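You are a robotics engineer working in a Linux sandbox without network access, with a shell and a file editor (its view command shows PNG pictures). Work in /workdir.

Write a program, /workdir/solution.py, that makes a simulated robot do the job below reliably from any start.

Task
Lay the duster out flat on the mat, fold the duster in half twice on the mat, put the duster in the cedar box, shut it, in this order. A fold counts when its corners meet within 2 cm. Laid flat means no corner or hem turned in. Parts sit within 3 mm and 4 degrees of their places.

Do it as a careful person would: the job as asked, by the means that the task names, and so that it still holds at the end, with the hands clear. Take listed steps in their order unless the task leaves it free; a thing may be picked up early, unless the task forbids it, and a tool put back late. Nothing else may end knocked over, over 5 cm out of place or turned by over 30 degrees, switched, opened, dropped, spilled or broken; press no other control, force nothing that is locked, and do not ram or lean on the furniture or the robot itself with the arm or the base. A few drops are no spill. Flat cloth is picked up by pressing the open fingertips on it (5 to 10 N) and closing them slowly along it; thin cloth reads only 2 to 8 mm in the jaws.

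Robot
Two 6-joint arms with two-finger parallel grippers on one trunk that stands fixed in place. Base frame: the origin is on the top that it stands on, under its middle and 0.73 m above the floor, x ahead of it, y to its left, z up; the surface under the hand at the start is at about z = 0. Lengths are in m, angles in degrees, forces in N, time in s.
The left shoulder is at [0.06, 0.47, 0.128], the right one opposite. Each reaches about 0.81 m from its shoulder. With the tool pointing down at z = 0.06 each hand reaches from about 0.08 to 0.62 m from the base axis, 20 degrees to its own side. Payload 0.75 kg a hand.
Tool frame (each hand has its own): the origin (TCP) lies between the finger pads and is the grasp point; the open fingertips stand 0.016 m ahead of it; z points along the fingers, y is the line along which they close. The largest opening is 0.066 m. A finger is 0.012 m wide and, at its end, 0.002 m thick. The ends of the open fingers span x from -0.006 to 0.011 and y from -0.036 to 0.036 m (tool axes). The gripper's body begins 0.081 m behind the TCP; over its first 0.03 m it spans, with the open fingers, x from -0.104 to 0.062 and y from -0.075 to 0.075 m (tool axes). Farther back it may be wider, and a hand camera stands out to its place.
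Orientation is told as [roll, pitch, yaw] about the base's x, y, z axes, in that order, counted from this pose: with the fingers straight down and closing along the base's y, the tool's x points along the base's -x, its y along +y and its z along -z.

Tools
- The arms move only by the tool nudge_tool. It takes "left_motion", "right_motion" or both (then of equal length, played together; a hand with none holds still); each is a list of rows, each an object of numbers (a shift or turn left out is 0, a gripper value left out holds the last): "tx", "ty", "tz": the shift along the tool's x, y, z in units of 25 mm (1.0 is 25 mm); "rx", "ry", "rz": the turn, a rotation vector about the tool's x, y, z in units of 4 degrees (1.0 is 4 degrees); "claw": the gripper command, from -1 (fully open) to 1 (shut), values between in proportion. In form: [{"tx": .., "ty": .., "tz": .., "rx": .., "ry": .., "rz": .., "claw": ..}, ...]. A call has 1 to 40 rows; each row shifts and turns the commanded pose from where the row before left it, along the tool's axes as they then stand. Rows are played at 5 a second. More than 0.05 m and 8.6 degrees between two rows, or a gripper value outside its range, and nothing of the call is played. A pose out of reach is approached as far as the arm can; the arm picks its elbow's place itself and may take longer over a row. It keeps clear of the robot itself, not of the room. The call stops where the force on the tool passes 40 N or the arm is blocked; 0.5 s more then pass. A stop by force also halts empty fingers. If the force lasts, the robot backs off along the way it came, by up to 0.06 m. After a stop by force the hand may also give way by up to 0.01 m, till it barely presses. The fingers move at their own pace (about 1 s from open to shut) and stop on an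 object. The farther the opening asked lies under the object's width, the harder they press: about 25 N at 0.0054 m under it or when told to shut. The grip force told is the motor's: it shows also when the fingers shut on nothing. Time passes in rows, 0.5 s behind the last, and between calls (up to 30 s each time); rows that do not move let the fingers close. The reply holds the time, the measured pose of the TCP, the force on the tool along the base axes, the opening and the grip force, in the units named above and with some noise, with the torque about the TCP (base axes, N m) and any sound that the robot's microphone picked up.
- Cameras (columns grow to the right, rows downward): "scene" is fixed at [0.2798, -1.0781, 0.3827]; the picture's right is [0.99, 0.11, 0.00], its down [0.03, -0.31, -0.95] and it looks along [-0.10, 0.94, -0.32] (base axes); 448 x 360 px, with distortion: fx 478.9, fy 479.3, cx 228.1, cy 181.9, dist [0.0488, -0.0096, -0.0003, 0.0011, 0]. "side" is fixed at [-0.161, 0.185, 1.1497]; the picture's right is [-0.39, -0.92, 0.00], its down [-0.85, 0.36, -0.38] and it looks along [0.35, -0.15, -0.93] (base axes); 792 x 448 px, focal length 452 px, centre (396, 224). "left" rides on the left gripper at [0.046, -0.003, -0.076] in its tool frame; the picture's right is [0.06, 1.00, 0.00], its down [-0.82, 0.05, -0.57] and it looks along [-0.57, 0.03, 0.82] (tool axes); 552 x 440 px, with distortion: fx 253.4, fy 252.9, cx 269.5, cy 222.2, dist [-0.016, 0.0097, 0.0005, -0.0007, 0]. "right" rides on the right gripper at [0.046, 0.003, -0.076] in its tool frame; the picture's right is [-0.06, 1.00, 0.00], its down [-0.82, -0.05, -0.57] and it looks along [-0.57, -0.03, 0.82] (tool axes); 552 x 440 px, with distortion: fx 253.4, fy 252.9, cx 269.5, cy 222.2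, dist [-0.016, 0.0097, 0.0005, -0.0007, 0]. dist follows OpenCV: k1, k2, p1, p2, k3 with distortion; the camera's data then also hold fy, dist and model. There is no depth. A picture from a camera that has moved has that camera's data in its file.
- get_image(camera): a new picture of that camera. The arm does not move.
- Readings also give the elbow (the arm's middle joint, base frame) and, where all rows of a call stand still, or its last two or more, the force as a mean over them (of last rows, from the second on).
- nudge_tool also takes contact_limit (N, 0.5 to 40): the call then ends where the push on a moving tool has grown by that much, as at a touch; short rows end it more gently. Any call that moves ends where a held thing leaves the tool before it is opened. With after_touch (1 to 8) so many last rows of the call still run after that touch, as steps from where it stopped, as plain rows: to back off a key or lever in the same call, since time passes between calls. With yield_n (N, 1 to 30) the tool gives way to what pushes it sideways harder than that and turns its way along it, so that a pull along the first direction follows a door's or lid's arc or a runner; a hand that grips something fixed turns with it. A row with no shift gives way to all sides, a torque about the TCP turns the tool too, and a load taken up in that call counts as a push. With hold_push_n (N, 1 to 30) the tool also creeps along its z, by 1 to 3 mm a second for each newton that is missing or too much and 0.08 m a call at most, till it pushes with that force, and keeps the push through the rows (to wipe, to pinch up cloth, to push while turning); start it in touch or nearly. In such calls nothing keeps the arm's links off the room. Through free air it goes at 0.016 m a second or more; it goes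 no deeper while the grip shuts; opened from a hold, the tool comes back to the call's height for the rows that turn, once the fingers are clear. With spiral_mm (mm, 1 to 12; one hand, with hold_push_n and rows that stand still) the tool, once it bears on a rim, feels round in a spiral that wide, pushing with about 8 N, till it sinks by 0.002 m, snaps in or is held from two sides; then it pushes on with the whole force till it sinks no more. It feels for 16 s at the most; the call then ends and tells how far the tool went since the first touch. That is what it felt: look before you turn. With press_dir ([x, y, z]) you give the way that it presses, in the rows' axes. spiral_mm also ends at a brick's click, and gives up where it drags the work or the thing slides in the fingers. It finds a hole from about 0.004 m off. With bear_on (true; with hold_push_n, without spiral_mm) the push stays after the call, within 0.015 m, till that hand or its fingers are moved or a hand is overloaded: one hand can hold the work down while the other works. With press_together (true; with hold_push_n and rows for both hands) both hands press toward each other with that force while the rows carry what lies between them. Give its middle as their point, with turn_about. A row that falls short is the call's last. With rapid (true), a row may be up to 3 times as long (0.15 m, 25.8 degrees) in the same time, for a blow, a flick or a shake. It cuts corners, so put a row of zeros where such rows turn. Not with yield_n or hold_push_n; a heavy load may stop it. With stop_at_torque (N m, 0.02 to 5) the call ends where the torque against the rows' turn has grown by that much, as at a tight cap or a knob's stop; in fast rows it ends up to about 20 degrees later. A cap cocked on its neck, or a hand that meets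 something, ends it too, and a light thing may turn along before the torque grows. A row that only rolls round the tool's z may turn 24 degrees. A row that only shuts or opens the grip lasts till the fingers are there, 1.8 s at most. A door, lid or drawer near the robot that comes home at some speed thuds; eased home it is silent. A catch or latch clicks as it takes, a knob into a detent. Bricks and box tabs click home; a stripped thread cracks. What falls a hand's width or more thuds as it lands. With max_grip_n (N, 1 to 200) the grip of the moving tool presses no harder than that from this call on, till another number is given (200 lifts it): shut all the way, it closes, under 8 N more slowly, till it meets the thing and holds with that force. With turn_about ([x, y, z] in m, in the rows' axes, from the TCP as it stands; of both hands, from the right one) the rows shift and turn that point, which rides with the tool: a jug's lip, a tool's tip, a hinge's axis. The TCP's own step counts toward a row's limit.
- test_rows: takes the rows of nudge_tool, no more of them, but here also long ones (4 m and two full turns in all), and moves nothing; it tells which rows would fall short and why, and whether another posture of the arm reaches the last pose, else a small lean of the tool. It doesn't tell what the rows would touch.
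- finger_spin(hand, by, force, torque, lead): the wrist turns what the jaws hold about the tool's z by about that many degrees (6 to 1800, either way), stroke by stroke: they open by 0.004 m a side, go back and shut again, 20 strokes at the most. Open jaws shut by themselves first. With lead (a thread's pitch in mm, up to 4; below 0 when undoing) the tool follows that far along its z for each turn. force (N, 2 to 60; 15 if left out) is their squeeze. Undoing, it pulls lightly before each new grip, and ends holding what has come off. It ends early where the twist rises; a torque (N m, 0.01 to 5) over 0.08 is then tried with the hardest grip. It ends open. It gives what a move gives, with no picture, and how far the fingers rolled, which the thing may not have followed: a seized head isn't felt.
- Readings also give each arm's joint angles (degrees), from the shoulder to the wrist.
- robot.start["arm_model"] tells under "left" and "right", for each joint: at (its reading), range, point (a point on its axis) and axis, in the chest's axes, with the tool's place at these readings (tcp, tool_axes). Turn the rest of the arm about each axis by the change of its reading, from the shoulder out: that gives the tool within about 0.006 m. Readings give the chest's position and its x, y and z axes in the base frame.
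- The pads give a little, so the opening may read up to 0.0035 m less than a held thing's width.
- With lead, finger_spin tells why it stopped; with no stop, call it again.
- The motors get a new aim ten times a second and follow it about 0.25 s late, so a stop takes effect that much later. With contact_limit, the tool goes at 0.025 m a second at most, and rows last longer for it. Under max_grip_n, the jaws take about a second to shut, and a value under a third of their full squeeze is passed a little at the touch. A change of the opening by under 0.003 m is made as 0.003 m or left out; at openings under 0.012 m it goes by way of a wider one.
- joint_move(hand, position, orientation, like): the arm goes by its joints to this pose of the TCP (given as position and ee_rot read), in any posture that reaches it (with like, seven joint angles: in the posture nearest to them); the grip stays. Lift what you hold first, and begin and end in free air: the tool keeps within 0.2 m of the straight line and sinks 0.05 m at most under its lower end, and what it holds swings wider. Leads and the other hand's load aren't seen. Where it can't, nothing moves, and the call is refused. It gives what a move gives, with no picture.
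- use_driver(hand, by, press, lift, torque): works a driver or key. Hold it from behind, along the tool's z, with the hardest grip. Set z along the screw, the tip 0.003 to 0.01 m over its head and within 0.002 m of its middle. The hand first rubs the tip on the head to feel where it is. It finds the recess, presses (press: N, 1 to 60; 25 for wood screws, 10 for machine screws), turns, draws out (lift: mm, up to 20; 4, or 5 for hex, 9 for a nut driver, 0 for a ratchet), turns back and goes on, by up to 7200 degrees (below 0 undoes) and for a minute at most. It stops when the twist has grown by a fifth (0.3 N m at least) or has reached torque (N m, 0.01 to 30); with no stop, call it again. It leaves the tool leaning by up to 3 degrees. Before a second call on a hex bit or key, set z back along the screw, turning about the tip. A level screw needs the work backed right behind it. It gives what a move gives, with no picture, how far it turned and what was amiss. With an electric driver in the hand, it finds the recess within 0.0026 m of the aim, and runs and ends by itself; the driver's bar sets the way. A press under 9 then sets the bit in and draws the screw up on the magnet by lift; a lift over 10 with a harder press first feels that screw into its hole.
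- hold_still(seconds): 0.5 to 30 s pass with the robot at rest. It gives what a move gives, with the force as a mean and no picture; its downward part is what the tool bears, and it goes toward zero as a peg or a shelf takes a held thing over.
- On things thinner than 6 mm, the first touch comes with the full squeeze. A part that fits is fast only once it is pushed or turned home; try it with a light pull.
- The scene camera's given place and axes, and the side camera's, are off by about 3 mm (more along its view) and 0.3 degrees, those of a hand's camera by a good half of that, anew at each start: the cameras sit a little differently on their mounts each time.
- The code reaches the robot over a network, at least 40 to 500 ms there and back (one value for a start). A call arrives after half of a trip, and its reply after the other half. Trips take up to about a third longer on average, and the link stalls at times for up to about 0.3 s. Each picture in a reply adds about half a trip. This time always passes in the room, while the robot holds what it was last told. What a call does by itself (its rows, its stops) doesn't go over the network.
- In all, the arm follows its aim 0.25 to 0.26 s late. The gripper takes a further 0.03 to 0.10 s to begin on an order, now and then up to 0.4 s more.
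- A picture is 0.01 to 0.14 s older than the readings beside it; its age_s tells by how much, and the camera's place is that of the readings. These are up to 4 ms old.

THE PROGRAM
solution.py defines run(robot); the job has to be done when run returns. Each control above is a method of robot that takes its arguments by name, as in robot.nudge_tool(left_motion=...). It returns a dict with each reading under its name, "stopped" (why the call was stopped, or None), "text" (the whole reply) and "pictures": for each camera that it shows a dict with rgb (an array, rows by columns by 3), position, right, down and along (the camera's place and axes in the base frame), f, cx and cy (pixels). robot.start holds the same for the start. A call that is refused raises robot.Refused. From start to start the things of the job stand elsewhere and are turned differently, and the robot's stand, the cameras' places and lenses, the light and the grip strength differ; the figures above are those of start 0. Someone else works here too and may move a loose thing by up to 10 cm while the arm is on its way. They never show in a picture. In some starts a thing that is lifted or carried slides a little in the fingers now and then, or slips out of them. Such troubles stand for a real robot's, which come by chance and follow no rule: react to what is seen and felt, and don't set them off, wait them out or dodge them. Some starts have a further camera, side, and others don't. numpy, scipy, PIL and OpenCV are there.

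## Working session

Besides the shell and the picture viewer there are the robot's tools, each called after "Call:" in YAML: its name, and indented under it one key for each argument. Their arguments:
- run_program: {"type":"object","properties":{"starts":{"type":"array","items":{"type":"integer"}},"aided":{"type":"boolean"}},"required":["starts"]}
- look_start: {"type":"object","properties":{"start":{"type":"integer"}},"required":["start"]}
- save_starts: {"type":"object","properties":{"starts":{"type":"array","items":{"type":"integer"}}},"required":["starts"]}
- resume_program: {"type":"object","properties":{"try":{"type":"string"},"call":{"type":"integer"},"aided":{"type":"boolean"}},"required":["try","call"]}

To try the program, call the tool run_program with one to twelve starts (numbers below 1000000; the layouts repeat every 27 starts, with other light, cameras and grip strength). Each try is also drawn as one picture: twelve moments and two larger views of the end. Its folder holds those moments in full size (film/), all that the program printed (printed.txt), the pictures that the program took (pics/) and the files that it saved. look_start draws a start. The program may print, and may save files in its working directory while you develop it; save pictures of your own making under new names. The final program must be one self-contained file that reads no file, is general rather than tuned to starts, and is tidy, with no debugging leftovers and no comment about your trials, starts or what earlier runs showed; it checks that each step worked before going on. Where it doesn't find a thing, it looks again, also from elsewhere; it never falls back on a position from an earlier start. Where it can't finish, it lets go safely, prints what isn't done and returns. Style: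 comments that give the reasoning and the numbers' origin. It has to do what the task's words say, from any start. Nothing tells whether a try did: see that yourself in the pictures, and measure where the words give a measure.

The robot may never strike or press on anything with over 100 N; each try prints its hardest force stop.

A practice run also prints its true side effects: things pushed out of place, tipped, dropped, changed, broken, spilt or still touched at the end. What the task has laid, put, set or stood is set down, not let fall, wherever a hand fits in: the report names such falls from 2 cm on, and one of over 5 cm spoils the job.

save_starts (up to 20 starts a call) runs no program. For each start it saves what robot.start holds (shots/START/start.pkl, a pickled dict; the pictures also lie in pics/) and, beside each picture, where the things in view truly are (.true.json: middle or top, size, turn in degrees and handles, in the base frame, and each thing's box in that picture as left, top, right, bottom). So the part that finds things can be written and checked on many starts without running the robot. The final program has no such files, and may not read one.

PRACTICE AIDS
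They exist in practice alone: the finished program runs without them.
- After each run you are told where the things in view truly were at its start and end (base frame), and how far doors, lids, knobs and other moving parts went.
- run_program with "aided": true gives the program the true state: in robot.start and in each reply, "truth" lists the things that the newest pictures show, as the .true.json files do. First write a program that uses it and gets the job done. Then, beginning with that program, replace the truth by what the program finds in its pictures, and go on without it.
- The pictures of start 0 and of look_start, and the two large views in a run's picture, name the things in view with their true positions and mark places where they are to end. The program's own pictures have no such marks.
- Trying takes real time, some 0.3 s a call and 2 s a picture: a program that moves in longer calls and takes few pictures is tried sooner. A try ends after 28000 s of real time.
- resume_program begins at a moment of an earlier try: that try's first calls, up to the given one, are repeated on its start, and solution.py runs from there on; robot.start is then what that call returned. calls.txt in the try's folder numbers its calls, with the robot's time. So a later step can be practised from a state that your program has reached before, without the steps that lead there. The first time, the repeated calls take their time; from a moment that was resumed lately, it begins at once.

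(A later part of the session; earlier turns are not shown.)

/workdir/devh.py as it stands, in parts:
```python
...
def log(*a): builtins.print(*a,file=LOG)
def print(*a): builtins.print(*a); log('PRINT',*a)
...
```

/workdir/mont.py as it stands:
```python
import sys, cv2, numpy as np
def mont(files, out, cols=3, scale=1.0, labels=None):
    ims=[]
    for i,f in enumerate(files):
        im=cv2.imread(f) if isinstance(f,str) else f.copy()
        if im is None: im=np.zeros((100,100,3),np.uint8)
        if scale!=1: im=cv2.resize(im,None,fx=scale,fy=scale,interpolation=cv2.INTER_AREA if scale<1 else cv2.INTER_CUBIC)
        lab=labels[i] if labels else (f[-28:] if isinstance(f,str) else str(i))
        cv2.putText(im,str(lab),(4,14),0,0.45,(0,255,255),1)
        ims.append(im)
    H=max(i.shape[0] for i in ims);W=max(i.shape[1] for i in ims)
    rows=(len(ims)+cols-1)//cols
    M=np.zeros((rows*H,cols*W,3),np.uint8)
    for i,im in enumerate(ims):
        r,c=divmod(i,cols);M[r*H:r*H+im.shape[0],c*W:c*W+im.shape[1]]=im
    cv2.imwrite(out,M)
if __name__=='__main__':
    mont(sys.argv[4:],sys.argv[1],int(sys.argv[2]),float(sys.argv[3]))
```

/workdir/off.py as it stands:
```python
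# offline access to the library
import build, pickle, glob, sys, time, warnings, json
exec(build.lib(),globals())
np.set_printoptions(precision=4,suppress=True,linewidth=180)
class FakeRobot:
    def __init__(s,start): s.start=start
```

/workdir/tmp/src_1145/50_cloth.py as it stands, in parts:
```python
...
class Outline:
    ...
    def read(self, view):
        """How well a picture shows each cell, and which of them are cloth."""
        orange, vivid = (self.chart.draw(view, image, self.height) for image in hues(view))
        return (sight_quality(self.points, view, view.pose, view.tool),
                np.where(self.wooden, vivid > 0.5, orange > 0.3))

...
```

```bash
cd /workdir && cat devh.py; cat tmp/seq.py; cat offrig.py
```

```text
import os, pickle, builtins, time, traceback
np.set_printoptions(precision=4,suppress=True,linewidth=200,legacy='1.25')
LOG=open('log.txt','a',buffering=1)
def log(*a): builtins.print(*a,file=LOG)
def print(*a): builtins.print(*a); log('PRINT',*a)
START=int(os.getcwd().split('start')[-1].split('_')[0])
mm=lambda x: np.round(np.asarray(x,float)*1000).astype(int).tolist()
class Spy:
    """wraps the robot: logs every call and keeps pictures"""
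    def __init__(s,robot): s.r=robot; s.start=robot.start; s.Refused=robot.Refused; s.n=0; s.calls=0; s.truth={t['name']:t for t in robot.start.get('truth',[])}; s.last=robot.start; s.job=None; s.tag=''; s.outs=0; s.kind='start'; s.tests=0
    def __getattr__(s,name):
        def call(**kw):
            r=getattr(s.r,name)(**kw); s.calls+=1
            for t in r.get('truth',[]): s.truth[t['name']]=t
            if name=='get_image':
                s.n+=1; pic=dict(r['pictures'][kw['camera']]); pic['rgb']=cv2.imencode('.png',pic['rgb'])[1]; j=s.job
                pickle.dump(dict(cam=kw['camera'],pic=pic,read={k:v for k,v in s.last.items() if k not in('pictures','truth')},truth=dict(s.truth),tag=s.tag,model=s.start['arm_model'],
                    errors={a.name:a.errors for a in j.rig.arms} if j else None,grey={a.name:a.grey for a in j.rig.arms} if j else None,mat=j.scout.calibration.mat if j else None),open('look%03d.pkl'%s.n,'wb'))
                log(' #%d look %d %s'%(s.calls,s.n,kw['camera']),s.tag)
            elif name=='test_rows':
                s.tests+=1
                if 'short' in r['text']: log(' #%d test'%s.calls,r['text'][:260].replace('\n',' | '))
            elif 'left_position' in r:
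                s.last=r
                for h in('left','right'):
                    if h+'_motion' in kw or kw.get('hand')==h:
                        log(' #%d t%.1f'%(s.calls,r['t']),h[0],len(kw.get(h+'_motion',[])),r[h+'_position'],r[h+'_ee_rot'],'F',r.get(h+'_mean force',r[h+'_ft_force']),'w',r[h+'_width'],r[h+'_finger_force'],{k:v for k,v in kw.items() if 'motion' not in k} or '',('STOP '+r['stopped'][:110]) if r['stopped'] else '',[l[:150] for l in r['text'].split('\n') if 'short' in l or 'sound' in l or 'heard' in l] or '')
            return r
        return call
    def mine(s,P):
        m=s.job.scout.calibration.mat
        return (np.asarray(P,float)-[0.158,-0.131,0])@(spin('z',wrap(bearing(m[:3,0]),90))).T+m[:3,3]
    def corners(s): return s.mine(s.truth['duster']['own_corners']) if 'duster' in s.truth else None
    def now(s): return 't%.0f #%d'%(s.last.get('t',0),s.calls)
SPY=None
def patch(owner,name):
    def deco(f):
        old=getattr(owner,name); setattr(owner,name,lambda *a,**k: f(old,*a,**k)); return f
    return deco
@patch(Outline,'add')
def _(old,o,view): o.__dict__.setdefault('looks',[]).append(SPY.n); return old(o,view)
@patch(Quad,'__init__')
def _(old,q,o):
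    old(q,o); SPY.outs+=1; c=SPY.corners(); d=SPY.truth.get('duster',{})
    tr=''
    if c is not None: tr='true sides %s diag %s open %s top %s'%(mm([norm((c[i]-c[(i+1)%4])[:2]) for i in range(4)]),mm([norm((c[0]-c[2])[:2]),norm((c[1]-c[3])[:2])]),d['lies_open'],d['top_z'])+' z%s'%mm([c[np.linalg.norm(c[:,:2]-k,axis=1).argmin(),2] for k in q.corners])+(' GAPS %s %s'%(gaps(),mm(c)) if SPY.kind in('F1','F2','box') else '')
    log('QUAD',SPY.outs,SPY.kind,SPY.now(),'open %.2f'%o.openness,'mid',mm(q.middle),'sides',mm(q.sides),'diag',mm(q.diagonals),'blunt',mm(q.blunt),'tip',[int(o.angles(0.01)[(i+np.arange(-8,9))%len(o.rim)].min()) for i in np.linalg.norm(o.rim[:,None]-q.corners,axis=2).argmin(0)],'stray',mm(q.stray),tr)
    pickle.dump(dict(rim=o.rim,truth=c,tag=SPY.kind,looks=list(o.looks),open=o.openness,height=o.height,quad=q.corners,duster=d,call=SPY.calls),open('out%03d.pkl'%SPY.outs,'wb'))
def mark(pts):
    if not SPY.outs: return
    f='out%03d.pkl'%SPY.outs; o=pickle.load(open(f,'rb')); o['marks']=pts; pickle.dump(o,open(f,'wb'))
@patch(Job,'next_move')
def _(old,job,q,*a):
    o=q.outline; log('HEMS',[(round(d,1),int(norm(o.rim[a]-o.rim[b])*1000),int(bearing(o.rim[b]-o.rim[a]))) for d,a,b in o.hems()[:4]])
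    if job.is_laid(q): log('UP',[q.stands_up(i) for i in range(4)])
    m=old(job,q,*a)
    if m: SPY.kind=m[0]
    return m
_ff=first_feasible
def first_feasible(rig,makers,wooden=None):
    t0=time.process_time(); n=[0]; k=SPY.tests
    def count():
        for m in makers: n[0]+=1; yield m
    p=_ff(rig,count(),wooden); log('PLAN',type(p).__name__,'tried',n[0],'tests',SPY.tests-k,'cpu %.1f'%(time.process_time()-t0),mm(p.end) if isinstance(p,Lay) else '')
    if hasattr(p,'grips'): mark([g.spot for g in p.grips.values()])
    return p
@patch(Lay,'carry')
def _(old,p,rig,*a):
    ok=old(p,rig,*a); log('ACT',SPY.kind,ok,mm([a.width*10 for a in p.grips]),SPY.now())
    if not ok: SPY.kind+='-x'
    return ok
@patch(Lay,'take')
def _(old,p,rig,*a):
    ok=old(p,rig,*a)
    if not ok: log('ACT',SPY.kind,'missed',mm([a.width*10 for a in p.grips]),SPY.now()); SPY.kind+='-m'
    return ok
@patch(Job,'make_move')
def _(old,job,*a):
    try: return old(job,*a)
    except Trouble as t: log('TROUBLE',t,SPY.now()); SPY.kind+='-t'; raise
@patch(Wipe,'carry')
def _(old,p,rig): old(p,rig); log('ACT',SPY.kind,SPY.now())
@patch(Job,'fold')
def _(old,job,q,folds,*a): SPY.kind='F1' if folds is first_folds else 'F2'; log('STEP',SPY.kind,SPY.now()); return old(job,q,folds,*a)
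@patch(Job,'stow')
def _(old,job,q): SPY.kind='box'; log('STEP stow',SPY.now()); return old(job,q)
@patch(Job,'shut')
def _(old,job): log('STEP shut',SPY.now()); return old(job)
@patch(Stow,'take')
def _(old,p,rig):
    mark([tip_of(p.nip[1])[:2]]); ok=old(p,rig); shot('left','bite'); log('ACT bite',ok,rig.left.width,mm(rig.left.tip),gaps() if SPY.corners() is not None else '',SPY.now()); return ok
@patch(Shut,'take')
def _(old,p,rig):
    h=old(p,rig); log('ACT knob',h is not None,p.arm.width,SPY.now()); return h
@patch(Scout,'find')
def _(old,s,name,*a):
    f=old(s,name,*a); t=SPY.truth.get('cedar '+name); log('FOUND',name,np.round(f[0]*1000,1),np.round(f[1:],4),(np.round(SPY.mine(t['centre'])*1000,1),t['yaw'],t['tilt']) if t else '',SPY.now()); return f
@patch(Scout,'calibrate')
def _(old,s):
    old(s); c=s.calibration; log('CAL',[c.count(a) for a in s.rig.arms],mm(c.mat[:2,3]),round(bearing(c.mat[:3,0]),1),[a.grey for a in s.rig.arms],SPY.now())
    pickle.dump(({a.name:a.errors for a in s.rig.arms},c.mat,SPY.start['arm_model'],{a.name:a.grey for a in s.rig.arms}),open('/workdir/tmp/cal%d.pkl'%START,'wb'))
@patch(Job,'__init__')
def _(old,job,robot): old(job,robot); SPY.job=job
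def TP(x,y,z,yaw,lean=0): return tip_pose(vec(x,y,z),attitude(yaw,lean))
def rejob(boot='cal'):
    errors,mat,model,*grey=pickle.load(open('/workdir/tmp/%s%d.pkl'%(boot,START),'rb'))
    st=dict(SPY.start)
    if 'left_position' not in st: st.update(SPY.hold_still(seconds=0.5))
    st['arm_model']=model; SPY.start=st; SPY.last=st; job=Job(SPY); job.scout.calibration.mat=mat
    for a in job.rig.arms: a.errors=errors[a.name]; a.grey=grey[0][a.name] if grey else None; a.view.pose=a.camera_pose(a.view.angles,a.view.told); a.view.tool=a.pose
    return job
def shot(cam='scene',tag=''):
    SPY.tag=tag; SPY.get_image(camera=cam); SPY.tag=''
_run=run
def main(): _run(SPY)
def run(robot):
    global SPY
    SPY=Spy(robot)
    try: main()
    except Exception: log('CRASH',traceback.format_exc())
    log('END',SPY.now())
_pinch=pinch
def pinch(rig,grips,bite):
    fold=SPY.kind=='F1'; c0=SPY.corners()
    ok=_pinch(rig,grips,bite)
    if fold and c0 is not None:
        SPY.tag='pinched'; rig.look(rig.right); SPY.tag=''
        c=SPY.corners(); o=np.argsort(c0[:,0]+0.1*c0[:,1])
        log('PINCHED',[(mm((a.tip-vec(g.spot,0))*10),round(np.degrees(np.arcsin(a.pose[2,1])),1)) for a,g in grips.items()],[(a.width,SPY.last[a.name+'_finger_force']) for a in grips],'spots',mm([g.spot for g in grips.values()]),'corners',mm(c0[o,:2]),'moved',mm((c-c0)[o,:2]))
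    return ok
@patch(Rig,'follow')
def _(old,rig,stages,**k):
    r=old(rig,stages,**k)
    if SPY.kind=='F1' and holding(rig.arms) and SPY.corners() is not None:
        shot(tag='held'); c=SPY.corners(); log('HELD',mm([a.tip for a in rig.arms]),[a.width for a in rig.arms],mm(c))
    return r

def gaps():
    c=SPY.corners(); return c is not None and mm([norm(c[i]-c[j]) for i,j in ((0,1),(1,2),(2,3),(3,0),(0,2),(1,3))])

def pairs():
    c=SPY.corners(); return mm(c) if c is not None else None
@patch(TurnOver,'take')
def _(old,p,rig):
    ok=old(p,rig); shot('right','scooped'); log('ACT scoop',ok,[a.width for a in rig.arms],'tips',mm([a.tip for a in rig.arms]),'plan',mm([p.starts[a] for a in rig.arms]),pairs(),SPY.now()); return ok
_cs=corner_shift
def corner_shift(view,planned,out):
    r=_cs(view,planned,out); log('ACT shift',None if r is None else mm(r),'target',mm(planned),'tip',mm(SPY.job.rig.right.tip),pairs()); return r
@patch(TurnOver,'carry')
def _(old,p,rig):
    ok=old(p,rig); log('ACT turned',ok,SPY.now()); return ok
_mv=Rig.move
def _move(rig,ways,speed=0.18,*a,**k):
    r=_mv(rig,ways,speed,*a,**k)
    if SPY.kind=='F2' and speed==0.0351 and LEGS: shot('right','leg'); log('LEG',mm(rig.left.tip),mm(rig.right.tip),pairs())
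    return r
Rig.move=_move; LEGS=True
@patch(Iron,'carry')
def _(old,p,rig): old(p,rig); log('ACT',SPY.kind,SPY.now())

_scoop=scoop
def scoop(rig,arm,*a):
    ok=_scoop(rig,arm,*a)
    if SPY.kind=='box': log('ACT nip',ok,arm.width)
    return ok
_shut_beak=shut_beak
def shut_beak(rig,arm):
    if SPY.kind=='F2': shot('right','leg'); log('LEG',mm(rig.left.tip),mm(rig.right.tip),pairs())
    return _shut_beak(rig,arm)
@patch(Rig,'settle')
def _(old,rig,goals,within=0.0015,tries=3):
    r=old(rig,goals,within,tries)
    if SPY.kind=='F2' and within==0.002 and len(goals)==2: shot('right','ramp'); log('LEG ramp',mm(rig.left.tip),mm(rig.right.tip),pairs())
    return r
import sys,re,glob
for d in sorted(glob.glob('/workdir/runs/%s_start*'%sys.argv[1]),key=lambda d:int(d.split('start')[-1])):
    out=[]
    for l in open(d+'/log.txt'):
        if l.startswith('QUAD'):
            w=l.split(); m=re.search(r'open ([\d.]+)',l); b=re.search(r'blunt (\[.*?\])',l); g=re.search(r'GAPS (\[.*?\])',l)
            o=float(m.group(1)); s='%s:%s %.2f'%(w[1],w[2],o)
            if o>0.9: s+=' b%d'%max(eval(b.group(1)))
            if g: gg=eval(g.group(1)); s+=' G%s'%(sorted(gg)[:2] if w[2]=='F1' else max(gg))
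            out.append(s)
        elif l.startswith(('PRINT','CRASH','TROUBLE')): out.append('!'+l.strip()[:60])
        elif l.startswith('END'): out.append(l.strip())
    print(d.split('/')[-1],' | '.join(out)); print()
from off import *
np.set_printoptions(legacy='1.25')
mm=lambda x: np.round(np.asarray(x,float)*1000).astype(int).tolist()
class Fake:
    class Refused(Exception): pass
    def __init__(s,n): s.start=pickle.load(open('/workdir/shots/%d/start.pkl'%n,'rb'))
    def get_image(s,camera): return s.start
    def test_rows(s,**k): return dict(text='')
def fakejob(n=19):
    job=Job(Fake(n)); errors,mat,model,grey=pickle.load(open('/workdir/tmp/cal%d.pkl'%n,'rb')); job.scout.calibration.mat=mat
    for a in job.rig.arms:
        a.errors=errors[a.name]; a.command_angles=a.angles=a.solve(resting_pose(a)); a.command=a.read_pose=a.chain(a.angles)[0]
    return job
def synth(job,poly):
    poly=np.array(poly,float); o=Outline(poly.mean(0),0.003,job.scout.wooden); m=np.zeros(o.orange.shape,np.uint8)
    cv2.fillPoly(m,[np.round((poly-o.chart.origin)/o.CELL)[:,::-1].astype(np.int32)],1); o.mask=m>0; o.looks=[]; return o.close()
def rect(c,a,b,t=0): return [c+spin('z',t)[:2,:2]@vec(x*a/2,y*b/2) for x,y in((-1,-1),(1,-1),(1,1),(-1,1))]
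def desc(p):
    if p is None: return 'NONE'
    return str([(a.name[0],mm(g.spot),round(wrap(bearing(g.R[:,1])-90)),round(np.degrees(np.arccos(min(1,-g.R[2,2]))))) for a,g in p.grips.items()])+' '+str(mm(getattr(p,'start',0)))+str(mm(getattr(p,'end',0)))
def why(job,makers,most=8):
    rig=job.rig
    for make in itertools.islice(makers,most):
        try: p=make(); st=p.stages(rig)
        except Trouble as t: print('  trouble',t); continue
        bad=[(i,a.name[0],mm(tip_of(T))) for i,s in enumerate(st) for a,T in s.items() if not a.reaches(T,1.0)]
        pair={a:a.aim for a in rig.arms}; g=[]
        for s in st: pair={**pair,**s}; g.append(hands_gap(*pair.values()))
        print(' ',desc(p),'clear',clears(st,job.scout.wooden),'unreach',bad,'gaps',mm(g))
```

```bash
cd /workdir && cat src/10_base.py src/20_arm.py
```

```text
import itertools
import re

import cv2
import numpy as np
from scipy import ndimage
from scipy.optimize import least_squares

# ---------------------------------------------------------------- geometry

UP = np.array([0.0, 0.0, 1.0])
FINGERS_DOWN = np.diag([-1.0, 1.0, -1.0])   # the tool's axes at roll = pitch = yaw = 0
TIP_AHEAD = 0.016                           # fingertips ahead of the TCP
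FULL_OPENING = 0.066


class Trouble(Exception):
    """A step cannot be carried out as planned."""


def vec(*parts):
    return np.hstack(parts).astype(float)


def norm(v):
    return float(np.linalg.norm(v))


def unit(v):
    return np.asarray(v, float) / max(norm(v), 1e-12)


def heading(degrees):
    return vec(np.cos(np.radians(degrees)), np.sin(np.radians(degrees)))


def bearing(v):
    return float(np.degrees(np.arctan2(v[1], v[0])))


def across(v):
    """The level vector a quarter turn to the left of v."""
    return vec(-v[1], v[0])


def wrap(angle, period=360.0):
    return (angle + period / 2) % period - period / 2


def rotation(rotvec):
    return cv2.Rodrigues(np.asarray(rotvec, float))[0]


def rotvec_of(R):
    axis = 0.5 * vec(R[2, 1] - R[1, 2], R[0, 2] - R[2, 0], R[1, 0] - R[0, 1])
    cosine = (np.trace(R) - 1) / 2
    if cosine < -0.99:
        return cv2.Rodrigues(np.ascontiguousarray(R))[0].ravel()
    return unit(axis) * np.arctan2(norm(axis), cosine)


def spin(axis, degrees):
    return rotation(np.eye(3)["xyz".index(axis)] * np.radians(degrees))


def pose_of(position, R):
    T = np.eye(4)
    T[:3, :3], T[:3, 3] = R, position
    return T


def inverse(T):
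    return pose_of(-T[:3, :3].T @ T[:3, 3], T[:3, :3].T)


def shifted(T, by):
    return pose_of(T[:3, 3] + by, T[:3, :3])


def between(A, B, share):
    turn = rotvec_of(A[:3, :3].T @ B[:3, :3])
    return pose_of(A[:3, 3] + share * (B[:3, 3] - A[:3, 3]), A[:3, :3] @ rotation(share * turn))


def attitude(yaw, lean=0.0):
    """Fingers down, closing across the yaw, leaning toward the yaw: both tips stay level."""
    return spin("z", yaw) @ spin("y", -lean) @ FINGERS_DOWN


def tip_pose(point, R):
    """The TCP's pose that puts the fingertips at this point."""
    return pose_of(point - TIP_AHEAD * R[:, 2], R)


def tip_of(T):
    return T[:3, 3] + TIP_AHEAD * T[:3, 2]
# ---------------------------------------------------------------- the arms

# Spread of an arm's errors: six joint offsets (rad), then the shift of its foot, the shift of
# its camera on the mount (m) and the camera's turn (rad).  The sizes are those of the data sheet:
# some millimetres and 2 to 6 degrees at the tool, mostly from the light wrist joints.
ERROR_SPREAD = vec(np.radians([0.5, 0.5, 0.5, 2.5, 2.5, 3.5]), [0.006] * 3, [0.002] * 3,
                   np.radians([0.2] * 3))

# A hand as three boxes in its tool's axes: the fingers' rail, the bracket with the camera, the wrist.
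# The robot's own check of its rows leaves the bracket out, so two hands are kept apart here.
HAND_PARTS = np.array([[(-0.05, -0.076, -0.105), (0.03, 0.076, -0.075)],
                       [(-0.124, -0.025, -0.145), (0.062, 0.025, -0.085)],
                       [(-0.05, -0.04, -0.2), (0.05, 0.04, -0.1)]])
HAND = np.vstack([list(itertools.product(*np.linspace(low, high, 5).T)) for low, high in HAND_PARTS])
HANDS_APART = 0.012


def placed(points, T):
    return points @ T[:3, :3].T + T[:3, 3]


def hands_gap(A, B):
    points = np.vstack([placed(HAND, inverse(A) @ B), placed(HAND, inverse(B) @ A)])[:, None]
    outside = np.maximum(np.maximum(HAND_PARTS[:, 0] - points, points - HAND_PARTS[:, 1]), 0)
    return np.linalg.norm(outside, axis=2).min()


class Arm:
    """One arm: its readings, its kinematics and its calibration.

    Poses are true ones, in the frame that the mat's grid fixes, unless they are called 'read'.
    """

    def __init__(self, name, start):
        model = start["arm_model"][name]
        chest = pose_of(start["chest position"], np.array(start["chest axes"]).T)
        self.name = name
        self.joints = [i for i, axis in enumerate(model["axis"]) if any(axis)]
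        self.axes = [unit(chest[:3, :3] @ model["axis"][i]) for i in self.joints]
        self.points = [(chest @ vec(model["point"][i], 1))[:3] for i in self.joints]
        self.rest_angles = np.radians(model["at"])[self.joints]
        self.limits = np.radians(model["range"])[self.joints]
        left, _, right = np.linalg.svd(np.array(model["tool_axes"]).T)
        self.rest_pose = chest @ pose_of(model["tcp"], left @ right)
        self.shoulder = self.points[1]
        self.errors = np.zeros(len(ERROR_SPREAD))
        self.update(start)
        self.forget_command()
        self.view = self.grey = None        # its camera's last picture, and the mat's colour in it

    def update(self, reply):
        roll, pitch, yaw = reply[self.name + "_ee_rot"]
        R = spin("z", yaw) @ spin("y", pitch) @ spin("x", roll) @ FINGERS_DOWN
        self.read_pose = pose_of(reply[self.name + "_position"], R)
        self.angles = np.radians(reply[self.name + "_joint angles"])[self.joints]
        self.width, self.squeeze = reply[self.name + "_width"], reply[self.name + "_finger_force"]
        self.force = vec(reply.get(self.name + "_mean force", reply[self.name + "_ft_force"]))

    def forget_command(self):
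        """After a stop or a regulated push the robot goes on from where the tool is."""
        self.command, self.command_angles = self.read_pose, self.angles

    def chain(self, angles):
        """The tool's pose at these joint angles, and the Jacobian there."""
        T, axes, points = np.eye(4), [], []
        for axis, point, change in zip(self.axes, self.points, angles - self.rest_angles):
            axes.append(T[:3, :3] @ axis)
            points.append(T[:3, :3] @ point + T[:3, 3])
            R = rotation(axis * change)
            T = T @ pose_of(point - R @ point, R)
        T = T @ self.rest_pose
        return T, np.hstack([np.cross(axes, T[:3, 3] - points), axes]).T

    def pose_at(self, angles, errors=None):
        errors = self.errors if errors is None else errors
        return shifted(self.chain(angles + errors[:6])[0], errors[6:9])

    def correction(self, angles, errors=None):
        """What turns a read pose at these joint readings into the true one."""
        return self.pose_at(angles, errors) @ inverse(self.chain(angles)[0])

    def camera_pose(self, angles, told, errors=None):
        errors = self.errors if errors is None else errors
        return self.correction(angles, errors) @ told @ pose_of(errors[9:12], rotation(errors[12:]))

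    @property
    def pose(self):
        return self.correction(self.angles) @ self.read_pose

    @property
    def aim(self):
        return self.correction(self.command_angles) @ self.command

    @property
    def tip(self):
        return tip_of(self.pose)

    def solve(self, pose, near=None, margin=2.0):
        """Joint readings that truly give this pose, or None if it is out of reach."""
        goal = shifted(pose, -self.errors[6:9])
        if near is None:
            near = self.posture_toward(pose)
        angles = near + self.errors[:6]
        for _ in range(40):
            T, J = self.chain(angles)
            miss = vec(goal[:3, 3] - T[:3, 3], rotvec_of(goal[:3, :3] @ T[:3, :3].T))
            if norm(miss) < 2e-5:
                angles = angles - self.errors[:6]
                room = np.minimum(angles - self.limits[:, 0], self.limits[:, 1] - angles)
                # A nearly straight elbow can neither feel nor hold a height.
                bent = angles[2] > np.radians(15 + margin)
                return angles if bent and room.min() > np.radians(margin) else None
            step = np.linalg.solve(J.T @ J + 1e-6 * np.eye(6), J.T @ miss)
            angles = angles + step * min(1.0, 0.4 / np.abs(step).max())
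        return None

    def posture_toward(self, pose):
        """An elbow-up posture that faces this pose, as a first guess for solve."""
        facing = bearing(pose[:3, 3] - self.shoulder)
        roll = wrap(bearing(pose[:3, 1]) - 90 - facing)
        sense = np.sign(self.axes[0][2])
        return np.radians([sense * facing, 15, 90, 0, 75, -sense * roll])

    def reaches(self, pose, margin=6.0):
        return self.solve(pose, margin=margin) is not None

    def toward(self, point, R):
        """The fingertips at this point, leaning outward from R as far as the reach calls for."""
        axis = -vec(across(unit((point - self.shoulder)[:2])), 0)
        for lean in range(0, 58, 3):
            pose = tip_pose(point, rotation(axis * np.radians(lean)) @ R)
            if self.reaches(pose):
                return pose
        raise Trouble(f"the {self.name} arm does not reach {np.round(point, 3)}")

    def rows(self, track):
        """Rows for a list of (pose, opening), and the command that they leave."""
        rows, command, angles = [], self.command, self.command_angles
        for pose, opening in track:
            solved = None if pose is None else self.solve(pose, angles, margin=-10.0)
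            angles = angles if solved is None else solved
            goal = command if pose is None else inverse(self.correction(angles)) @ pose
            step = inverse(command) @ goal
            amounts = vec(step[:3, 3] / 0.025, np.degrees(rotvec_of(step[:3, :3])) / 4)
            rows.append(dict(zip(("tx", "ty", "tz", "rx", "ry", "rz"), amounts.round(5).tolist())))
            if opening is not None:
                rows[-1]["claw"] = float(np.clip(1 - 2 * opening / FULL_OPENING, -1, 1))
            command = goal
        return rows, command, angles


class Rig:
    """Both arms and the cameras."""

    ROWS_PER_SECOND = 5
    MOST_ROWS = 40

    def __init__(self, robot):
        self.robot = robot
        self.left, self.right = Arm("left", robot.start), Arm("right", robot.start)
        self.arms = (self.left, self.right)
        for arm in self.arms:
            self.look(arm)

    def other(self, arm):
        return self.left if arm is self.right else self.right

    def play(self, tracks, **options):
        """Plays {arm: [(pose or None, opening or None), ...]}; tells why it stopped, or None."""
        count = max(len(track) for track in tracks.values())
        tracks = {arm: track + [(None, None)] * (count - len(track)) for arm, track in tracks.items()}
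        for first in range(0, count, self.MOST_ROWS):
            plans = {arm: arm.rows(track[first:first + self.MOST_ROWS]) for arm, track in tracks.items()}
            motions = {arm.name + "_motion": plan[0] for arm, plan in plans.items()}
            try:
                reply = self.robot.nudge_tool(**motions, **options)
            except self.robot.Refused as refusal:
                raise Trouble(f"a move was refused: {refusal}")
            for arm in self.arms:
                arm.update(reply)
            # Near the mast the robot may hold a hand back by a few millimetres, which cloth forgives.
            short = [float(way) + 0.001 * float(turn)
                     for way, turn in re.findall(r"short by ([\d.]+) m and ([\d.]+) degrees", reply["text"])]
            stopped = reply["stopped"] or ("out of reach" if max(short, default=0) > 0.011 else None)
            for arm, (_, command, angles) in plans.items():
                arm.command, arm.command_angles = command, angles
                if stopped or short or "hold_push_n" in options:
                    arm.forget_command()
            if stopped:
                return stopped
        return None

    def move(self, ways, speed=0.18, opening=None, **options):
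        """Moves {arm: pose or list of poses} in step along straight lines, easing in and out."""
        ways = {arm: [arm.aim] + (way if isinstance(way, list) else [way]) for arm, way in ways.items()}
        # 38 degrees a second stays under the 8.6 degrees that a plain row may turn.
        times, turn_rate = [0.0], np.radians(76 if options.get("rapid") else 38)
        for leg in range(len(next(iter(ways.values()))) - 1):
            steps = [inverse(way[leg]) @ way[leg + 1] for way in ways.values()]
            needs = [max(norm(step[:3, 3]) / speed, norm(rotvec_of(step[:3, :3])) / turn_rate) for step in steps]
            times.append(times[-1] + max(1e-4, *needs))
        count = int(np.ceil(times[-1] * self.ROWS_PER_SECOND + 1.5))
        pace = np.minimum(1, np.minimum(np.arange(count) + 1, count - np.arange(count)) / 2)
        moments = np.cumsum(pace) / pace.sum() * times[-1]
        places = np.interp(moments, times, np.arange(len(times)))
        legs = np.minimum(places.astype(int), len(times) - 2)
        tracks = {arm: [(between(way[leg], way[leg + 1], place - leg), opening)
                        for leg, place in zip(legs, places)] for arm, way in ways.items()}
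        return self.play(tracks, **options)

    @staticmethod
    def ways(stages):
        """Each arm's poses in a list of {arm: pose}; an arm that a stage leaves out waits."""
        ways = {arm: [arm.aim] for stage in stages for arm in stage}
        for stage in stages:
            for arm, way in ways.items():
                way.append(stage.get(arm, way[-1]))
        return {arm: way[1:] for arm, way in ways.items()}

    def follow(self, stages, **options):
        return self.move(self.ways(stages), **options)

    def route(self, goals):
        """Stages to {arm: pose} along straight lines in the joints, which never wind a wrist up."""
        ends = {arm: arm.solve(pose) for arm, pose in goals.items()}
        if any(end is None for end in ends.values()):
            raise Trouble("a pose is out of reach")
        return [{arm: arm.pose_at(arm.command_angles + (end - arm.command_angles) * share)
                 for arm, end in ends.items()} for share in (0.25, 0.5, 0.75)] + [goals]

    def travel(self, goals, opening=FULL_OPENING):
        """Takes empty hands through free air."""
        stopped = self.follow(self.route(goals), speed=0.24, opening=opening)
        if stopped:
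            raise Trouble(f"a hand was stopped on its way: {stopped}")

    def allows(self, stages):
        """Whether the arms get through a list of {arm: pose} without meeting the robot itself."""
        if not all(arm.reaches(pose, margin=1.0) for stage in stages for arm, pose in stage.items()):
            return False
        pair = {arm: arm.aim for arm in self.arms}
        for stage in stages:
            before, pair = pair, {**pair, **stage}
            for share in (0.5, 1.0):
                if hands_gap(*(between(before[arm], pair[arm], share) for arm in self.arms)) < HANDS_APART:
                    return False
        motions = {arm.name + "_motion": arm.rows([(pose, None) for pose in way])[0]
                   for arm, way in self.ways(stages).items()}
        try:
            return "short" not in self.robot.test_rows(**motions)["text"]
        except self.robot.Refused:
            return False

    def settle(self, goals, within=0.0015, tries=3):
        """Friction leaves the soft joints short of their aim: aims past it by what is missing."""
        for _ in range(tries):
            misses = {arm: (goal[:3, 3] - arm.pose[:3, 3], goal[:3, :3] @ arm.pose[:3, :3].T)
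                      for arm, goal in goals.items()}
            if max(norm(shift) for shift, _ in misses.values()) > 0.025:
                raise Trouble("a hand is held back from its place")
            tracks = {arm: [(pose_of(arm.aim[:3, 3] + shift, turn @ arm.aim[:3, :3]), None), (None, None)]
                      for arm, (shift, turn) in misses.items()
                      if max(norm(shift), 0.2 * norm(rotvec_of(turn))) > within}
            if not tracks:
                return
            self.play(tracks)

    def sink_toward(self, arm, goal, heights):
        """Comes down over a pose in steps, and puts right on each what the last one missed.

        A joint that turns back loses some millimetres to friction, so the hand never stops sinking.
        """
        for height in heights:
            miss = goal[:3, 3] + UP * height - arm.pose[:3, 3]
            turn = goal[:3, :3] @ arm.pose[:3, :3].T
            aim = pose_of(arm.aim[:3, 3] + vec(miss[:2], min(miss[2], -0.001)), turn @ arm.aim[:3, :3])
            if self.play({arm: [(between(arm.aim, aim, 0.6), None), (aim, None)] + [(None, None)] * 3}):
                return

    def jaws(self, arms, opening, rows=2, **options):
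        return self.play({arm: [(None, opening)] * rows for arm in arms}, **options)

    def look(self, arm):
        picture = self.robot.get_image(camera=arm.name)["pictures"][arm.name]
        arm.view = View(picture, arm)
        return arm.view
```

```bash
cd /workdir && cat > tmp/tr.py <<'E'
import sys,re,glob,collections
for run in sys.argv[1:]:
  for d in sorted(glob.glob('/workdir/runs/%s_start*'%run),key=lambda d:int(d.split('start')[-1])):
    try: L=open(d+'/log.txt').read().split('\n')
    except: continue
    seq=[]
    for l in L:
        if l.startswith('QUAD'):
            w=l.split(); seq.append([w[2],float(re.search(r'open ([\d.]+)',l).group(1)),'',w[1]])
        elif l.startswith('ACT') and seq: seq[-1][2]+=' '+l[4:50]
    last=None
    for (k0,o0,act,n),(k1,o1,_,_) in zip(seq,seq[1:]):
        if not k0.endswith('-m') and k0 not in('slide','iron'): last=k0
        if last=='hem' and o0<0.62 and k1.startswith('hem'): print(d.split('/')[-1],n,'deep',o0,'->',k1,o1,act)
E
python3 tmp/tr.py 084 091 095 097 103; python3 tmp/seq.py 091 095 097 | grep -a "Starting over" | sed 's/.*\(F1 0.5[0-9] G[^|]*|[^!]*!PRINT Starting over\)/\1/' | cut -c1-420
```

```text
091_start57 16 deep 0.56 -> hem 0.95  hem True [22, 19] t810 #410
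095_start60 8 deep 0.47 -> hem-m 0.52  hem missed [659, 4] t381 #209
095_start60 9 deep 0.52 -> hem-m 0.55  hem missed [0, 22] t432 #234
095_start70 13 deep 0.58 -> hem 0.83  hem True [26, 17] t614 #327
103_start84 4 deep 0.59 -> hem-m 0.58  hem missed [0, 19] t229 #132
103_start84 5 deep 0.58 -> hem 0.91  hem True [15, 22] t279 #156
103_start91 9 deep 0.51 -> hem-m 0.51  hem missed [36, 0] t466 #272
103_start92 4 deep 0.42 -> hem-m 0.45  hem missed [0, 7] t232 #130
103_start93 9 deep 0.57 -> hem 0.8  hem True [21, 19] t531 #299
F1 0.50 G[8, 30] | 8:F2 0.27 G23 | !PRINT Starting over: the fold's corners do not meet. | 9:F2 0.27 G23 | 10:corner 0.29 | 11:ends-m 0.30 | 12:ends 0.28 | 13:corner 0.24 | 14:ends 0.32 | 15:corner 0.32 | 16:ends 0.32 | 17:corner 0.39 | 18:ends 0.40 | 19:corner 0.41 | !PRINT Gave up: the duster will not lie flat.  Not done: lay  | END t932 #494
F1 0.53 G[5, 11] | 7:F2 0.26 G13 | 8:box 0.22 G11 | !PRINT Starting over: the duster came unfolded in the box. | 9:box 0.24 G11 | 10:fetch 0.36 | 11:corner 0.43 | 12:ends 0.45 | 13:corner 0.45 | 14:ends-m 0.44 | 15:ends 0.43 | 16:corner 0.44 | 17:ends 0.48 | 18:hem 0.85 | 19:hem 0.83 | 20:hem 0.76 | !PRINT Gave up: the duster will not lie flat.  Not done: lay  | END t978 #497
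F1 0.52 G[13, 13] | 9:F2 0.30 G70 | !PRINT Starting over: the fold's corners do not meet. | 10:F2 0.31 G70 | 11:corner 0.23 | 12:ends 0.28 | 13:corner 0.37 | 14:ends 0.49 | 15:hem-m 0.48 | 16:hem 0.56 | 17:hem 0.95 b42 | 18:brush 0.96 b46 | 19:hem-x 0.89 | !PRINT Gave up: the duster will not lie flat.  Not done: lay  | END t925 #474
F1 0.52 G[3, 7] | 8:F2 0.24 G29 | 9:box 0.25 G28 | 10:box 0.25 G28 | 11:box 0.25 G28 | !PRINT Starting over: the folded duster was not carried to th | 12:box 0.25 G28 | 13:corner 0.40 | 14:corner 0.47 | 15:ends 0.51 | 16:hem 0.88 | 17:hem 1.00 b6 | 18:slide 1.02 b5 | 19:slide 1.02 b5 | 20:F1 0.53 G[2, 8] | 21:F2 0.26 G9 | 22:box 0.25 G10 | !PRINT Done: the duster is folded twice and lies in the shut  | END t904 #545
F1 0.52 G[11, 11] | 7:F2 0.27 G15 | 8:box 0.22 G15 | !PRINT Starting over: the duster came unfolded in the box. | 9:box 0.24 G15 | 10:fetch 0.29 | 11:corner 0.40 | 12:ends 0.32 | 13:corner 0.39 | 14:ends 0.49 | 15:corner 0.49 | 16:ends 0.53 | 17:hem 0.85 | 18:hem 1.01 b10 | 19:brush 0.97 b12 | 20:brush 0.97 b8 | !PRINT Gave up: the duster will not lie flat.  Not done: lay  | END t924 #486
```

```bash
cd /workdir && cat outv.py; cat sheet.py | head -40; cat topv.py | head -40
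```

```text
from topv import *
def outim(f,size=0.46,px_=256):
    o=pickle.load(open(f,'rb')); run=f.rsplit('/',1)[0]; mid=(o['rim'].min(0)+o['rim'].max(0))/2; cell=size/px_; h=o['height']
    ch=Chart(mid,size,cell); P=np.dstack([ch.places,np.full(ch.places.shape[:2],h)]); Q=np.zeros(P.shape[:2]); im=np.zeros(P.shape,np.uint8)
    for n in o['looks']:
        v=loadview('%s/look%03d.pkl'%(run,n)); q=sight_quality(P,v,v.pose,v.tool); b=q>Q; Q[b]=q[b]; im[b]=np.nan_to_num(ch.draw(v,v.raw,h))[b][:,::-1]
    px=lambda p: tuple(int(x) for x in np.round((np.asarray(p)[:2]-ch.origin)/cell)[::-1])
    for p in o['rim'][::4]:
        x,y=px(p)
        if 0<=x<im.shape[1] and 0<=y<im.shape[0]: im[y,x]=(255,255,255)
    if o['truth'] is not None:
        for i,c in enumerate(o['truth']): cv2.circle(im,px(c),3,(255,0,0),1); cv2.putText(im,str(i),(px(c)[0]+4,px(c)[1]),0,0.4,(255,0,0),1)
    for p in o.get('marks',[]): cv2.drawMarker(im,px(p),(0,0,0),cv2.MARKER_CROSS,8,1)
    return im,'%s/%d %s %.2f'%(run.split('start')[-1],int(f[-7:-4]),o['tag'],o['open']),o,px
if __name__=='__main__':
    cols=int(sys.argv[1]); r=[outim(f,float(sys.argv[2]),1590//cols) for f in sys.argv[3:]]; mont([x[0] for x in r],'tmp/a.png',cols,1,[x[1] for x in r])
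# sheet.py RUN cols size start... : one row (or more) per start
from outv import *
run,cols,size=sys.argv[1],int(sys.argv[2]),float(sys.argv[3]); ims=[];labs=[]
ds=sorted(glob.glob('runs/%s_start*'%run),key=lambda d:int(d.split('start')[-1]))
for d in ds:
    if sys.argv[4:] and d.split('start')[-1] not in sys.argv[4:]: continue
    r=[outim(f,size,1590//cols) for f in sorted(glob.glob(d+'/out*.pkl'))]
    ims+=[x[0] for x in r]; labs+=[x[1] for x in r]
    while len(ims)%cols: ims.append(ims[-1]*0); labs.append('')
mont(ims,'tmp/a.png',cols,1,labs)
from off import *
from mont import mont
def loadview(f):
    d=pickle.load(open(f,'rb')); pic=dict(d['pic'])
    if pic['rgb'].ndim<3: pic['rgb']=cv2.imdecode(pic['rgb'],cv2.IMREAD_COLOR)
    run=f.rsplit('/',1)[0]; s=int(run.split('start')[-1])
    st=dict(d['read']); st['arm_model']=d.get('model') or START(s)['arm_model']
    for k in('chest position','chest axes'):
        if k not in st: st[k]=START(s)[k]
    arm=None
    if d['cam'] in('left','right'):
        arm=Arm(d['cam'],st)
        if d['errors']: arm.errors=d['errors'][d['cam']]
        if d.get('grey'): arm.grey=d['grey'][d['cam']]
    v=View(pic,arm); v.raw=pic['rgb']; v.d=d
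    return v
_c={}
def START(s):
    if s not in _c: _c[s]=pickle.load(open('shots/%d/start.pkl'%(s if s<40 else s%27),'rb'))
    return _c[s]
def mine(d,P):
    m=d['mat']; return (np.asarray(P,float)-[0.158,-0.131,0])@(spin('z',wrap(bearing(m[:3,0]),90))).T+m[:3,3]
if __name__=='__main__':
    mont([loadview(f).raw[...,::-1].copy() for f in sys.argv[3:]],'tmp/a.png',int(sys.argv[1]),float(sys.argv[2]),[f.split('start')[-1][:-4] for f in sys.argv[3:]])
```

```bash
cd /workdir && f(){ for n in $(seq $2 $3); do printf "runs/$1/out%03d.pkl " $n; done; }; python3 outv.py 6 0.44 $(f 091_start49 9 19) $(f 103_start89 9 18) $(f 091_start51 9 20) $(f 103_start85 16 18)
```

```text
(no output)
```

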